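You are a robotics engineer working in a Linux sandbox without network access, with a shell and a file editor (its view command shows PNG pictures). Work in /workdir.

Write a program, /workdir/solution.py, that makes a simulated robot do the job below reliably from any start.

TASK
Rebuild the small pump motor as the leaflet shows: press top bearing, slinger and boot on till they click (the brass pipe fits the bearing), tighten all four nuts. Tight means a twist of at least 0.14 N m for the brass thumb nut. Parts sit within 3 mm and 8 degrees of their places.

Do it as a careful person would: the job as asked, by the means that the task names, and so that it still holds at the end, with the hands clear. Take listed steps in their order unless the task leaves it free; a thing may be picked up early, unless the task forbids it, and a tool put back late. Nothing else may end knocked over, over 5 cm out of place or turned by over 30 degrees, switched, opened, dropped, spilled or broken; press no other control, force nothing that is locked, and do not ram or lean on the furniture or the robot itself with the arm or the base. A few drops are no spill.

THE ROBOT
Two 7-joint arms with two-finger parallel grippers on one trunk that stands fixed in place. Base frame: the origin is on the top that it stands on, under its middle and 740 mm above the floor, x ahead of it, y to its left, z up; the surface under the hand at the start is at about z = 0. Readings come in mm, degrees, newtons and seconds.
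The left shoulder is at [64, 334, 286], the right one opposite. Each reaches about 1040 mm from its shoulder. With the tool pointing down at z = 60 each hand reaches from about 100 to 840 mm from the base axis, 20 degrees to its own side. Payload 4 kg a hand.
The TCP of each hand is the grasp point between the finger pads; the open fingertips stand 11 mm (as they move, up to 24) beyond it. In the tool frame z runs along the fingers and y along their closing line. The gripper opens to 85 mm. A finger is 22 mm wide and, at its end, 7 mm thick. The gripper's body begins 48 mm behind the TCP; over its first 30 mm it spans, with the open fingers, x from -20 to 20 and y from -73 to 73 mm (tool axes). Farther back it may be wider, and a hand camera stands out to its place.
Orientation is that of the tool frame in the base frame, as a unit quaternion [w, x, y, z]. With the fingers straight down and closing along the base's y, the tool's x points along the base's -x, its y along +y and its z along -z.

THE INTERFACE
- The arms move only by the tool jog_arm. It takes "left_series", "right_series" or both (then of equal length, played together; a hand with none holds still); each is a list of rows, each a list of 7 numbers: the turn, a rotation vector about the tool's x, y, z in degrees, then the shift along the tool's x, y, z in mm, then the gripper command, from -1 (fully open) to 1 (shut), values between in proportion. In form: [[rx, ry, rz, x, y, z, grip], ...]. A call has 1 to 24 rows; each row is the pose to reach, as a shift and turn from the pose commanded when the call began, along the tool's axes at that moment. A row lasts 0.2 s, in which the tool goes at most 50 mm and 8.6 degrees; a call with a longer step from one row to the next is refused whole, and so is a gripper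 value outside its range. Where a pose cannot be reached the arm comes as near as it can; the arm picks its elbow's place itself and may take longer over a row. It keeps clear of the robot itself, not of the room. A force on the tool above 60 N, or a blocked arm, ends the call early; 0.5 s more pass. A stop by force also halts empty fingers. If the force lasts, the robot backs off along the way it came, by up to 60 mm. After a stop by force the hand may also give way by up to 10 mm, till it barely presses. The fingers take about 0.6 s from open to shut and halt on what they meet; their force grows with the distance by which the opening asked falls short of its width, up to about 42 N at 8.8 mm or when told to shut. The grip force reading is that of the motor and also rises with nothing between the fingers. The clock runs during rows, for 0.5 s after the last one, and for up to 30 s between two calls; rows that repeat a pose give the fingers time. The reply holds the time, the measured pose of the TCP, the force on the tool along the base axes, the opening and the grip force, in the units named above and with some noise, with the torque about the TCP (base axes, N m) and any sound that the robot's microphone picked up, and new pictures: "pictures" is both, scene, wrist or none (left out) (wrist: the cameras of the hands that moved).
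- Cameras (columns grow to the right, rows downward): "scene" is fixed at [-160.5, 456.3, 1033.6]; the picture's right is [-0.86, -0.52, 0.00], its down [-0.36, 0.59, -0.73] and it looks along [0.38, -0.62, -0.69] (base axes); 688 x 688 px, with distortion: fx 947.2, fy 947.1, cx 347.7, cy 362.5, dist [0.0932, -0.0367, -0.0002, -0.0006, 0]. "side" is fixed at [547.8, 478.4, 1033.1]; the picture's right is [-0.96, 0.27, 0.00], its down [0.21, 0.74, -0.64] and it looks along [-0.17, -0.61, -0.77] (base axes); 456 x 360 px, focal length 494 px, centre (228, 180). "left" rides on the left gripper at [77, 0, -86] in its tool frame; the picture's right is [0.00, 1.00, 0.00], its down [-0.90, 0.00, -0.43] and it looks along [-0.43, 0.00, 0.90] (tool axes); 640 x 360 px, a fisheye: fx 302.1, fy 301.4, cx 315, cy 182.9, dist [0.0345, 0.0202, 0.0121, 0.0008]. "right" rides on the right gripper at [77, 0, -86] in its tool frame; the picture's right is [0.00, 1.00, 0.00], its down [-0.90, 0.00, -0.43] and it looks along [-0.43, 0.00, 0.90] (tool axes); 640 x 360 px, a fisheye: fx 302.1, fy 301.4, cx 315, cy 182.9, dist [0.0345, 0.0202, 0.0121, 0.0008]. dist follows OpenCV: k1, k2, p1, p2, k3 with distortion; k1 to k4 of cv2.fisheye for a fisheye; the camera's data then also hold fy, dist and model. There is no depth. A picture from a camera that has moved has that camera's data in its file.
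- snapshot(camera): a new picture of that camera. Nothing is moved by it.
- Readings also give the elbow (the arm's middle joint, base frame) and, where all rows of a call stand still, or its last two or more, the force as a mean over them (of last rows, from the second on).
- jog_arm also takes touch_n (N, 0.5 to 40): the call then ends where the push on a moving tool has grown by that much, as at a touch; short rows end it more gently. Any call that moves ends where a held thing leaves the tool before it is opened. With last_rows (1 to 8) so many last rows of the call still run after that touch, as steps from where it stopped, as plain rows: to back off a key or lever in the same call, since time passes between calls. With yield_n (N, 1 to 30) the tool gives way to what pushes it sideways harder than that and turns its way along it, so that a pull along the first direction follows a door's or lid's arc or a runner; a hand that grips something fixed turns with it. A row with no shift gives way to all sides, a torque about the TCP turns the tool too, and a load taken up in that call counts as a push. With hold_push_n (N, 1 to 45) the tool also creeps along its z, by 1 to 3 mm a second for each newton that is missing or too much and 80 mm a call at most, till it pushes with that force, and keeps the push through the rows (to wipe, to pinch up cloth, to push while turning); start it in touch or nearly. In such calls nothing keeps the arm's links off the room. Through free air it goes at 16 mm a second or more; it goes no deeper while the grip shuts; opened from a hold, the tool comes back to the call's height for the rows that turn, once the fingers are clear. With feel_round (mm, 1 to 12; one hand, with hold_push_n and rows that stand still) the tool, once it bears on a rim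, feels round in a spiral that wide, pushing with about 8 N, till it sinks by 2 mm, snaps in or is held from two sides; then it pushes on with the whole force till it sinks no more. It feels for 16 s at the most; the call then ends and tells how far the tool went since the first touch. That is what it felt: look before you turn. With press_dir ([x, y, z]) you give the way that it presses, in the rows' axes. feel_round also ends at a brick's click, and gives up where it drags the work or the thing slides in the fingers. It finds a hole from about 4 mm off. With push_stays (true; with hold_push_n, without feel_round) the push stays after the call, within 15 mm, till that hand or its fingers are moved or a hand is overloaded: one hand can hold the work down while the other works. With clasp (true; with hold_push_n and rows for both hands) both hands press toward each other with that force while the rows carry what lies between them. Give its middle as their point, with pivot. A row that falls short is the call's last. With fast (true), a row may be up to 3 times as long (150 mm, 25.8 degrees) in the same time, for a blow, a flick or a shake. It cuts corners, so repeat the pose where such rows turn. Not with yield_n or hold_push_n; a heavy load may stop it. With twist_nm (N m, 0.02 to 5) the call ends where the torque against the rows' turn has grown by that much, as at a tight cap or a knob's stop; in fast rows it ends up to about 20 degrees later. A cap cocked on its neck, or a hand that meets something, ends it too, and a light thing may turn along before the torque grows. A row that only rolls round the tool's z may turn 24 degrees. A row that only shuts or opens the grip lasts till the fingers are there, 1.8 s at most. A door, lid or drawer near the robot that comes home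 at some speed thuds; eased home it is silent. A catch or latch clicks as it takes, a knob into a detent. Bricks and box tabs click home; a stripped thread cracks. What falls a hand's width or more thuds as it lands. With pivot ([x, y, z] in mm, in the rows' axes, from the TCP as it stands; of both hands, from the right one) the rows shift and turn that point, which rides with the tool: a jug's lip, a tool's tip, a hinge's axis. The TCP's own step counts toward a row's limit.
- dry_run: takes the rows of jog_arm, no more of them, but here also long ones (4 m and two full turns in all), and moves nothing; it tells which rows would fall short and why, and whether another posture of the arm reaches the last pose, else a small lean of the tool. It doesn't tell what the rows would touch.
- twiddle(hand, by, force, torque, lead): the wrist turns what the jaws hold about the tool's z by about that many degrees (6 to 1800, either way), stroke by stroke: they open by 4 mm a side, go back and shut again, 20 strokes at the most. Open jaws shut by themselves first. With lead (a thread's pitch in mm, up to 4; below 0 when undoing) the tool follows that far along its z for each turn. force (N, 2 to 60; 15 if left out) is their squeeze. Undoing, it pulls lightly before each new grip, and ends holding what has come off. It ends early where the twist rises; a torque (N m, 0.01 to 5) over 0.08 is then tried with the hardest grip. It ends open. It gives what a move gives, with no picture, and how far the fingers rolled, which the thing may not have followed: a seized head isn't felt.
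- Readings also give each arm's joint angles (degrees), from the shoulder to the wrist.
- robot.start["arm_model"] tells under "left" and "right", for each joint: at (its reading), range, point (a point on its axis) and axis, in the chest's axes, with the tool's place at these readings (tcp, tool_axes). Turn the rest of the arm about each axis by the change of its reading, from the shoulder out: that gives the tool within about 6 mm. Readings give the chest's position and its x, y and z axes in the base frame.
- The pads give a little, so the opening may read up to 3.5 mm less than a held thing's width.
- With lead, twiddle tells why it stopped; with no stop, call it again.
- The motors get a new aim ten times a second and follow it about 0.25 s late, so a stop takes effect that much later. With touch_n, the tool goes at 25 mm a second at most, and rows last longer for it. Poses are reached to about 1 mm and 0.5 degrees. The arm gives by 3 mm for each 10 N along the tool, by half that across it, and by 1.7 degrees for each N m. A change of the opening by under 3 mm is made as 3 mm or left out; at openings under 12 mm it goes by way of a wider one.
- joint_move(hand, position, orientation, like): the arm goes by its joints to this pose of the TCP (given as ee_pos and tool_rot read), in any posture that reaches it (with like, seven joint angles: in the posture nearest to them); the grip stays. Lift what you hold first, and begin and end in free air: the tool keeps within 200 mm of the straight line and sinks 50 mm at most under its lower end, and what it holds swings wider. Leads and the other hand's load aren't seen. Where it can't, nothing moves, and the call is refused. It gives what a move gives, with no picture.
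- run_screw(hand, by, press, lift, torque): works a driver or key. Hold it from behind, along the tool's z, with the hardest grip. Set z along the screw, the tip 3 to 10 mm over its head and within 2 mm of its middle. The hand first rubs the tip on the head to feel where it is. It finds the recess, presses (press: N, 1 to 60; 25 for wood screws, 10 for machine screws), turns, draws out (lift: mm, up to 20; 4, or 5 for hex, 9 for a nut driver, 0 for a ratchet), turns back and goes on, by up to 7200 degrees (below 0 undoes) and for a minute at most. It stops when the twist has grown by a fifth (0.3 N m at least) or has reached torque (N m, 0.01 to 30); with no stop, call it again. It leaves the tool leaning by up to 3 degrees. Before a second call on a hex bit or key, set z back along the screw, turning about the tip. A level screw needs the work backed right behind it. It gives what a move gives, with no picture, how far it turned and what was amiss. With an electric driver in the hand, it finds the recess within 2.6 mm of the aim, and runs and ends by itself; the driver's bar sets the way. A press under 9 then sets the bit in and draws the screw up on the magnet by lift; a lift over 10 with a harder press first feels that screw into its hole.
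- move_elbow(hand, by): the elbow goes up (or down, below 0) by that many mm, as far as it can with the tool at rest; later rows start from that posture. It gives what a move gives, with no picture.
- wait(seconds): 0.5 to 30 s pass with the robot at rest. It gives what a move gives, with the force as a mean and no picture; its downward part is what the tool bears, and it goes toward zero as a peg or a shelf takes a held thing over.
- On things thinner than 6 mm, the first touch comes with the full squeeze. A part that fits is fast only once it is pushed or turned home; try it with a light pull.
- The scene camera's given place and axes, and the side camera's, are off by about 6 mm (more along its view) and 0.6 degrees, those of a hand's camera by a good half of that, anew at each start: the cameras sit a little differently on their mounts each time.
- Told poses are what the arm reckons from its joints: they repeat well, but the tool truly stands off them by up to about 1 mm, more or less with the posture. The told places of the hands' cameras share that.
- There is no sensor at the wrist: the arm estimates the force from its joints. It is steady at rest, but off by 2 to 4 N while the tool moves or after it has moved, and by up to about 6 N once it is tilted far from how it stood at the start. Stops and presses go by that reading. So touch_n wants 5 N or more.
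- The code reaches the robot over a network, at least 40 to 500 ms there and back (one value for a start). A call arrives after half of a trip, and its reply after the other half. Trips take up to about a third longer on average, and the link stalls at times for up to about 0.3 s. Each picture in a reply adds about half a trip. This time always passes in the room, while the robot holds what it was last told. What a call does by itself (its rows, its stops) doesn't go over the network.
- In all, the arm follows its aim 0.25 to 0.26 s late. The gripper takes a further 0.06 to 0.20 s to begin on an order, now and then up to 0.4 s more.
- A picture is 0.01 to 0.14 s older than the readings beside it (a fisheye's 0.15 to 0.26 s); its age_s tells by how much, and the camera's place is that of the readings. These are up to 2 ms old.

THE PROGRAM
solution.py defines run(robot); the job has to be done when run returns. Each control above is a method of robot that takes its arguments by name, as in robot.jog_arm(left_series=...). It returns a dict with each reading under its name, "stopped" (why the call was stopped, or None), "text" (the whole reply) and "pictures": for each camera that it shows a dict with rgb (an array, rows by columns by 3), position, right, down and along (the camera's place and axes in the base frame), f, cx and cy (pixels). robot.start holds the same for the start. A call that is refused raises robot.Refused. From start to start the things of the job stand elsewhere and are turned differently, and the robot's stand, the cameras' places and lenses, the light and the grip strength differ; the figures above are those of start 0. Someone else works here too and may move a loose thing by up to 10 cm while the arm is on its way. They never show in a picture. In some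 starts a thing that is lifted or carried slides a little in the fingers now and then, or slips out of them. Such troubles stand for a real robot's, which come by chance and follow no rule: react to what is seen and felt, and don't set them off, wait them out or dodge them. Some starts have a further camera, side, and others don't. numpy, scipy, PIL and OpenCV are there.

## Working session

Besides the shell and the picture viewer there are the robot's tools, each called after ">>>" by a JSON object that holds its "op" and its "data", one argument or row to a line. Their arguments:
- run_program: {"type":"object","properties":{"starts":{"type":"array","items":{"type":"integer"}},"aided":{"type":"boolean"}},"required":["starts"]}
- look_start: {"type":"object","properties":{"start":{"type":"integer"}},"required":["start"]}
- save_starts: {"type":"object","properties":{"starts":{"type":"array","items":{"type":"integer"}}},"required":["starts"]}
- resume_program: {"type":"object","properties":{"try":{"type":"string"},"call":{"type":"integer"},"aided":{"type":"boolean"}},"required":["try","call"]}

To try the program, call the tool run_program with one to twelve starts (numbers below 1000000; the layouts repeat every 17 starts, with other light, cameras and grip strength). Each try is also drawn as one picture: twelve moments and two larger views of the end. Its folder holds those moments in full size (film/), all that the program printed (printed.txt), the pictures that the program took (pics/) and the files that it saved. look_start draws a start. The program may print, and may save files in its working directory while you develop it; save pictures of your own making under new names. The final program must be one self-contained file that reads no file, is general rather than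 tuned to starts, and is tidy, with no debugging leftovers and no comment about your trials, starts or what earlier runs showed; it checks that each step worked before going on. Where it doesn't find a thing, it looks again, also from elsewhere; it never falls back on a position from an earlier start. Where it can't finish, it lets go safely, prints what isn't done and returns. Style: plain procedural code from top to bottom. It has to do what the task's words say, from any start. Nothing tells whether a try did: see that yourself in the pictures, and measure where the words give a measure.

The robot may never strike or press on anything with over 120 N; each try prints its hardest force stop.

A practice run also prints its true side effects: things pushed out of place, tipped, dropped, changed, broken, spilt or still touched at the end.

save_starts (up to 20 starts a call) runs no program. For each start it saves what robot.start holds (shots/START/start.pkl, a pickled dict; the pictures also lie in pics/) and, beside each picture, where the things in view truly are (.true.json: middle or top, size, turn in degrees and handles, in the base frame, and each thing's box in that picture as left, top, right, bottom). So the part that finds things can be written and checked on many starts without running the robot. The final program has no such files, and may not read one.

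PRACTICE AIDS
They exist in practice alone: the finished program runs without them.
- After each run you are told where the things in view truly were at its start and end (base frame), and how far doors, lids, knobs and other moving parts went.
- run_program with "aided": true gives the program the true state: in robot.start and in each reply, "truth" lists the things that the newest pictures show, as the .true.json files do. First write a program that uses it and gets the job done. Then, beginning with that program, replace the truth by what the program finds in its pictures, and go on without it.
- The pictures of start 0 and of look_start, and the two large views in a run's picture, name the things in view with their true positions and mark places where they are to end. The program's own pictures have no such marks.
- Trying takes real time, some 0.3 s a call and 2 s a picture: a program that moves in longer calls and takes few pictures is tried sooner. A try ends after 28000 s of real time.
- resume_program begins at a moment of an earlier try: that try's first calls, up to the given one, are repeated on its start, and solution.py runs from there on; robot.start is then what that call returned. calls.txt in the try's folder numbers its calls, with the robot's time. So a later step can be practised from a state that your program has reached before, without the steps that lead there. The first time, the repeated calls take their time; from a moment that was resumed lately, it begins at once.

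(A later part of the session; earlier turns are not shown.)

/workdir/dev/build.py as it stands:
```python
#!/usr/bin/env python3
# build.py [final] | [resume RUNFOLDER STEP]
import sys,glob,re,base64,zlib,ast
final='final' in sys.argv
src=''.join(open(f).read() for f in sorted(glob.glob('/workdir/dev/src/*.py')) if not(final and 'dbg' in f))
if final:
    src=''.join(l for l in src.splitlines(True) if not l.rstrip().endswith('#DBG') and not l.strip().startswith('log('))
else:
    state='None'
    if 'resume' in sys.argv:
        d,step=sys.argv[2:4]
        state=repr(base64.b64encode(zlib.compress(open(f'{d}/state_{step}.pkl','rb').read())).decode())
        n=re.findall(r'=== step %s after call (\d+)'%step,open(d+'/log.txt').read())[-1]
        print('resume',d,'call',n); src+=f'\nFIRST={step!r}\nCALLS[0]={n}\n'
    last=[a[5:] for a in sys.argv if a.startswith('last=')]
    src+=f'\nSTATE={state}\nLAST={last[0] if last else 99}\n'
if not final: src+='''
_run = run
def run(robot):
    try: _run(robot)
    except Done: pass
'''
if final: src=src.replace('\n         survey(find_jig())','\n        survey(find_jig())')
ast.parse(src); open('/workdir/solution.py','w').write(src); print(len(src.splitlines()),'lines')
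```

>>> {"op": "run_program", "data": {
  "starts": [219,220,222,224]
}}

```text
start 219: the program ran to its end; ended at 140 s after 42 calls; force stops 0; side effects: none; picture: runs/036_start219/film.png
truly, at the start (base frame, mm): wave spring middle [0.0, -476.0, 4.0], turned -125.0 degrees; small ball bearing middle [174.0, -397.0, 5.0], turned -22.0 degrees; small stator middle [172.0, -509.0, 40.0], turned -15.0 degrees; small rotor middle [440.0, -659.0, 69.0], turned 94.0 degrees; cooling fan middle [86.0, -695.0, 14.0], turned 25.0 degrees; brass shaft sleeve middle [363.0, -521.0, 6.0], turned 10.0 degrees; small end bell middle [244.0, -631.0, 16.0], turned 70.0 degrees; stud spacer middle [348.0, -398.0, 5.0], turned -167.0 degrees; stud spacer middle [178.0, -222.0, 5.0], turned 130.0 degrees; stud spacer middle [411.0, -366.0, 5.0], turned -27.0 degrees; stud spacer middle [436.0, -326.0, 5.0], turned 164.0 degrees; small capacitor middle [149.0, -154.0, 32.0], turned -127.0 degrees; small ball bearing middle [233.0, -279.0, 5.0], turned -105.0 degrees; brass thumb nut middle [93.0, -611.0, 7.0], turned 140.0 degrees; brass thumb nut middle [457.0, -541.0, 7.0], turned 51.0 degrees; brass thumb nut middle [417.0, -234.0, 7.0], turned 30.0 degrees
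truly, at the end (base frame, mm): wave spring middle [0.0, -476.0, 4.0], turned -125.0 degrees; small ball bearing middle [174.0, -397.0, 5.0], turned -22.0 degrees; small stator middle [172.0, -509.0, 40.0], turned -15.0 degrees; small rotor middle [440.0, -659.0, 69.0], turned 94.0 degrees; cooling fan middle [86.0, -695.0, 14.0], turned 25.0 degrees; brass shaft sleeve middle [363.0, -521.0, 6.0], turned 10.0 degrees; small end bell middle [244.0, -631.0, 16.0], turned 70.0 degrees; stud spacer middle [348.0, -398.0, 5.0], turned -167.0 degrees; stud spacer middle [178.0, -222.0, 5.0], turned 130.0 degrees; stud spacer middle [411.0, -366.0, 5.0], turned -27.0 degrees; stud spacer middle [436.0, -326.0, 5.0], turned 164.0 degrees; small capacitor middle [149.0, -154.0, 32.0], turned -127.0 degrees; small ball bearing middle [233.0, -279.0, 5.0], turned -105.0 degrees; brass thumb nut middle [457.0, -541.0, 7.0], turned 51.0 degrees; brass thumb nut middle [417.0, -234.0, 7.0], turned 30.0 degrees; brass thumb nut middle [436.0, -466.0, 7.0], turned 128.0 degrees
Stopped: the jig was not found. Not done: clear the room round the jig; fit the wave spring; fit the bottom bearing; fit the stator; fit the rotor; fit the fan; fit the sleeve; fit the top bearing; set the pipe on the top bearing; press the top bearing on; put the pipe back; fit the end bell; fit spacer 1; fit spacer 2; fit spacer 3; fit spacer 4; run on nut 1; run on nut 2; run on nut 3; run on nut 4; tighten the nuts; fit the slinger; press the slinger on; fit the capacitor; fit the boot; press the boot on.

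start 220: the program ran to its end; ended at 1873 s after 605 calls; force stops 0; side effects: none; picture: runs/036_start220/film.png
truly, at the start (base frame, mm): wave spring middle [488.0, -399.0, 4.0], turned -136.0 degrees; small ball bearing middle [377.0, -407.0, 5.0], turned -149.0 degrees; small stator middle [56.0, -560.0, 40.0], turned -120.0 degrees; small rotor middle [154.0, -414.0, 69.0], turned -20.0 degrees; cooling fan middle [170.0, -616.0, 14.0], turned -61.0 degrees; brass shaft sleeve middle [276.0, -288.0, 6.0], turned 48.0 degrees; small end bell middle [366.0, -646.0, 16.0], turned -23.0 degrees; stud spacer middle [258.0, -384.0, 5.0], turned 48.0 degrees; stud spacer middle [238.0, -488.0, 5.0], turned 111.0 degrees; stud spacer middle [145.0, -286.0, 5.0], turned 145.0 degrees; stud spacer middle [332.0, -394.0, 5.0], turned -68.0 degrees; small capacitor middle [189.0, -231.0, 32.0], turned -55.0 degrees; small ball bearing middle [505.0, -256.0, 5.0], turned -103.0 degrees; brass thumb nut middle [221.0, -110.0, 7.0], turned 1.0 degrees; brass thumb nut middle [478.0, -311.0, 7.0], turned 21.0 degrees; brass thumb nut middle [266.0, -551.0, 7.0], turned -167.0 degrees
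truly, at the end (base frame, mm): wave spring middle [380.0, -232.0, 18.0], turned 178.0 degrees; small ball bearing middle [380.0, -232.0, 26.0], turned -110.0 degrees; small stator middle [380.0, -232.0, 62.0], turned -89.0 degrees; small rotor middle [380.0, -232.0, 91.0], turned 8.0 degrees; cooling fan middle [380.0, -232.0, 90.0], turned -59.0 degrees; brass shaft sleeve middle [380.0, -232.0, 110.0], turned 75.0 degrees; small end bell middle [381.0, -231.0, 114.0], turned -90.0 degrees; stud spacer middle [416.0, -267.0, 115.0], turned 91.0 degrees; stud spacer middle [345.0, -196.0, 115.0], turned 175.0 degrees; stud spacer middle [345.0, -267.0, 115.0], turned 161.0 degrees; stud spacer middle [415.0, -197.0, 115.0], turned -23.0 degrees; small capacitor middle [380.0, -151.0, 44.0], turned 40.0 degrees; small ball bearing middle [380.0, -232.0, 120.0], turned 83.0 degrees; brass thumb nut middle [345.0, -267.0, 126.0], turned -19.0 degrees; brass thumb nut middle [415.0, -197.0, 126.0], turned -90.0 degrees; brass thumb nut middle [345.0, -197.0, 126.0], turned -117.0 degrees
The motor is rebuilt.

start 222: the program ran to its end; ended at 2078 s after 678 calls; force stops 0; side effects: none; picture: runs/036_start222/film.png
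truly, at the start (base frame, mm): wave spring middle [135.0, -91.0, 4.0], turned 160.0 degrees; small ball bearing middle [411.0, -421.0, 5.0], turned 126.0 degrees; small stator middle [152.0, -477.0, 40.0], turned -63.0 degrees; small rotor middle [481.0, -613.0, 69.0], turned 39.0 degrees; cooling fan middle [279.0, -600.0, 14.0], turned 16.0 degrees; brass shaft sleeve middle [220.0, -671.0, 6.0], turned 140.0 degrees; small end bell middle [388.0, -664.0, 16.0], turned -4.0 degrees; stud spacer middle [282.0, -270.0, 5.0], turned -69.0 degrees; stud spacer middle [284.0, -170.0, 5.0], turned -156.0 degrees; stud spacer middle [232.0, -160.0, 5.0], turned -48.0 degrees; stud spacer middle [320.0, -150.0, 5.0], turned -34.0 degrees; small capacitor middle [245.0, -217.0, 32.0], turned -12.0 degrees; small ball bearing middle [457.0, -137.0, 5.0], turned 60.0 degrees; brass thumb nut middle [303.0, -496.0, 7.0], turned -25.0 degrees; brass thumb nut middle [480.0, -354.0, 7.0], turned 105.0 degrees; brass thumb nut middle [196.0, -276.0, 7.0], turned -170.0 degrees
truly, at the end (base frame, mm): wave spring middle [379.0, -232.0, 18.0], turned 138.0 degrees; small ball bearing middle [380.0, -232.0, 26.0], turned -173.0 degrees; small stator middle [380.0, -232.0, 62.0], turned -89.0 degrees; small rotor middle [380.0, -232.0, 91.0], turned 38.0 degrees; cooling fan middle [380.0, -232.0, 90.0], turned 15.0 degrees; small end bell middle [380.0, -232.0, 114.0], turned 90.0 degrees; stud spacer middle [416.0, -267.0, 115.0], turned 171.0 degrees; stud spacer middle [345.0, -267.0, 115.0], turned 144.0 degrees; stud spacer middle [345.0, -197.0, 115.0], turned 0.0 degrees; stud spacer middle [415.0, -196.0, 115.0], turned -83.0 degrees; small capacitor middle [380.0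, -152.0, 44.0], turned 96.0 degrees; small ball bearing middle [380.0, -232.0, 120.0], turned 113.0 degrees; brass thumb nut middle [345.0, -197.0, 126.0], turned -29.0 degrees; brass thumb nut middle [415.0, -268.0, 126.0], turned 164.0 degrees; brass thumb nut middle [345.0, -267.0, 126.0], turned 146.0 degrees; brass thumb nut middle [415.0, -197.0, 126.0], turned 14.0 degrees
The motor is rebuilt.

start 224: the program ran to its end; ended at 1868 s after 584 calls; force stops 0; side effects: none; picture: runs/036_start224/film.png
truly, at the start (base frame, mm): wave spring middle [461.0, 68.0, 4.0], turned 108.0 degrees; small ball bearing middle [196.0, 99.0, 5.0], turned -2.0 degrees; small stator middle [201.0, -322.0, 40.0], turned 11.0 degrees; small rotor middle [488.0, -285.0, 69.0], turned 21.0 degrees; cooling fan middle [109.0, -41.0, 14.0], turned -139.0 degrees; brass shaft sleeve middle [493.0, -77.0, 6.0], turned -145.0 degrees; small end bell middle [384.0, -356.0, 16.0], turned 166.0 degrees; stud spacer middle [367.0, -80.0, 5.0], turned 97.0 degrees; stud spacer middle [391.0, -42.0, 5.0], turned -74.0 degrees; stud spacer middle [510.0, -33.0, 5.0], turned 48.0 degrees; stud spacer middle [232.0, -126.0, 5.0], turned -118.0 degrees; small capacitor middle [125.0, 207.0, 32.0], turned 117.0 degrees; small ball bearing middle [123.0, -176.0, 5.0], turned -81.0 degrees; brass thumb nut middle [310.0, -168.0, 7.0], turned -54.0 degrees; brass thumb nut middle [283.0, 117.0, 7.0], turned 39.0 degrees; brass thumb nut middle [474.0, -217.0, 7.0], turned 132.0 degrees
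truly, at the end (base frame, mm): wave spring middle [379.0, 68.0, 18.0], turned 106.0 degrees; small ball bearing middle [380.0, 68.0, 26.0], turned -26.0 degrees; small stator middle [380.0, 69.0, 62.0], turned -90.0 degrees; small rotor middle [380.0, 68.0, 91.0], turned 20.0 degrees; cooling fan middle [380.0, 68.0, 90.0], turned -159.0 degrees; brass shaft sleeve middle [380.0, 69.0, 110.0], turned 170.0 degrees; small end bell middle [380.0, 68.0, 114.0], turned 90.0 degrees; stud spacer middle [416.0, 32.0, 115.0], turned -172.0 degrees; stud spacer middle [416.0, 103.0, 115.0], turned -69.0 degrees; stud spacer middle [344.0, 33.0, 115.0], turned -172.0 degrees; stud spacer middle [345.0, 104.0, 115.0], turned -73.0 degrees; small capacitor middle [380.0, 149.0, 44.0], turned -158.0 degrees; small ball bearing middle [380.0, 68.0, 120.0], turned -126.0 degrees; brass thumb nut middle [345.0, 33.0, 126.0], turned -123.0 degrees; brass thumb nut middle [415.0, 103.0, 126.0], turned -175.0 degrees; brass thumb nut middle [345.0, 103.0, 126.0], turned -89.0 degrees
Trouble: the nut is no longer where it was.
The nut is at (163, 100), 0 mm over the bench and tilted by 0 degrees.
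The motor is rebuilt.
```

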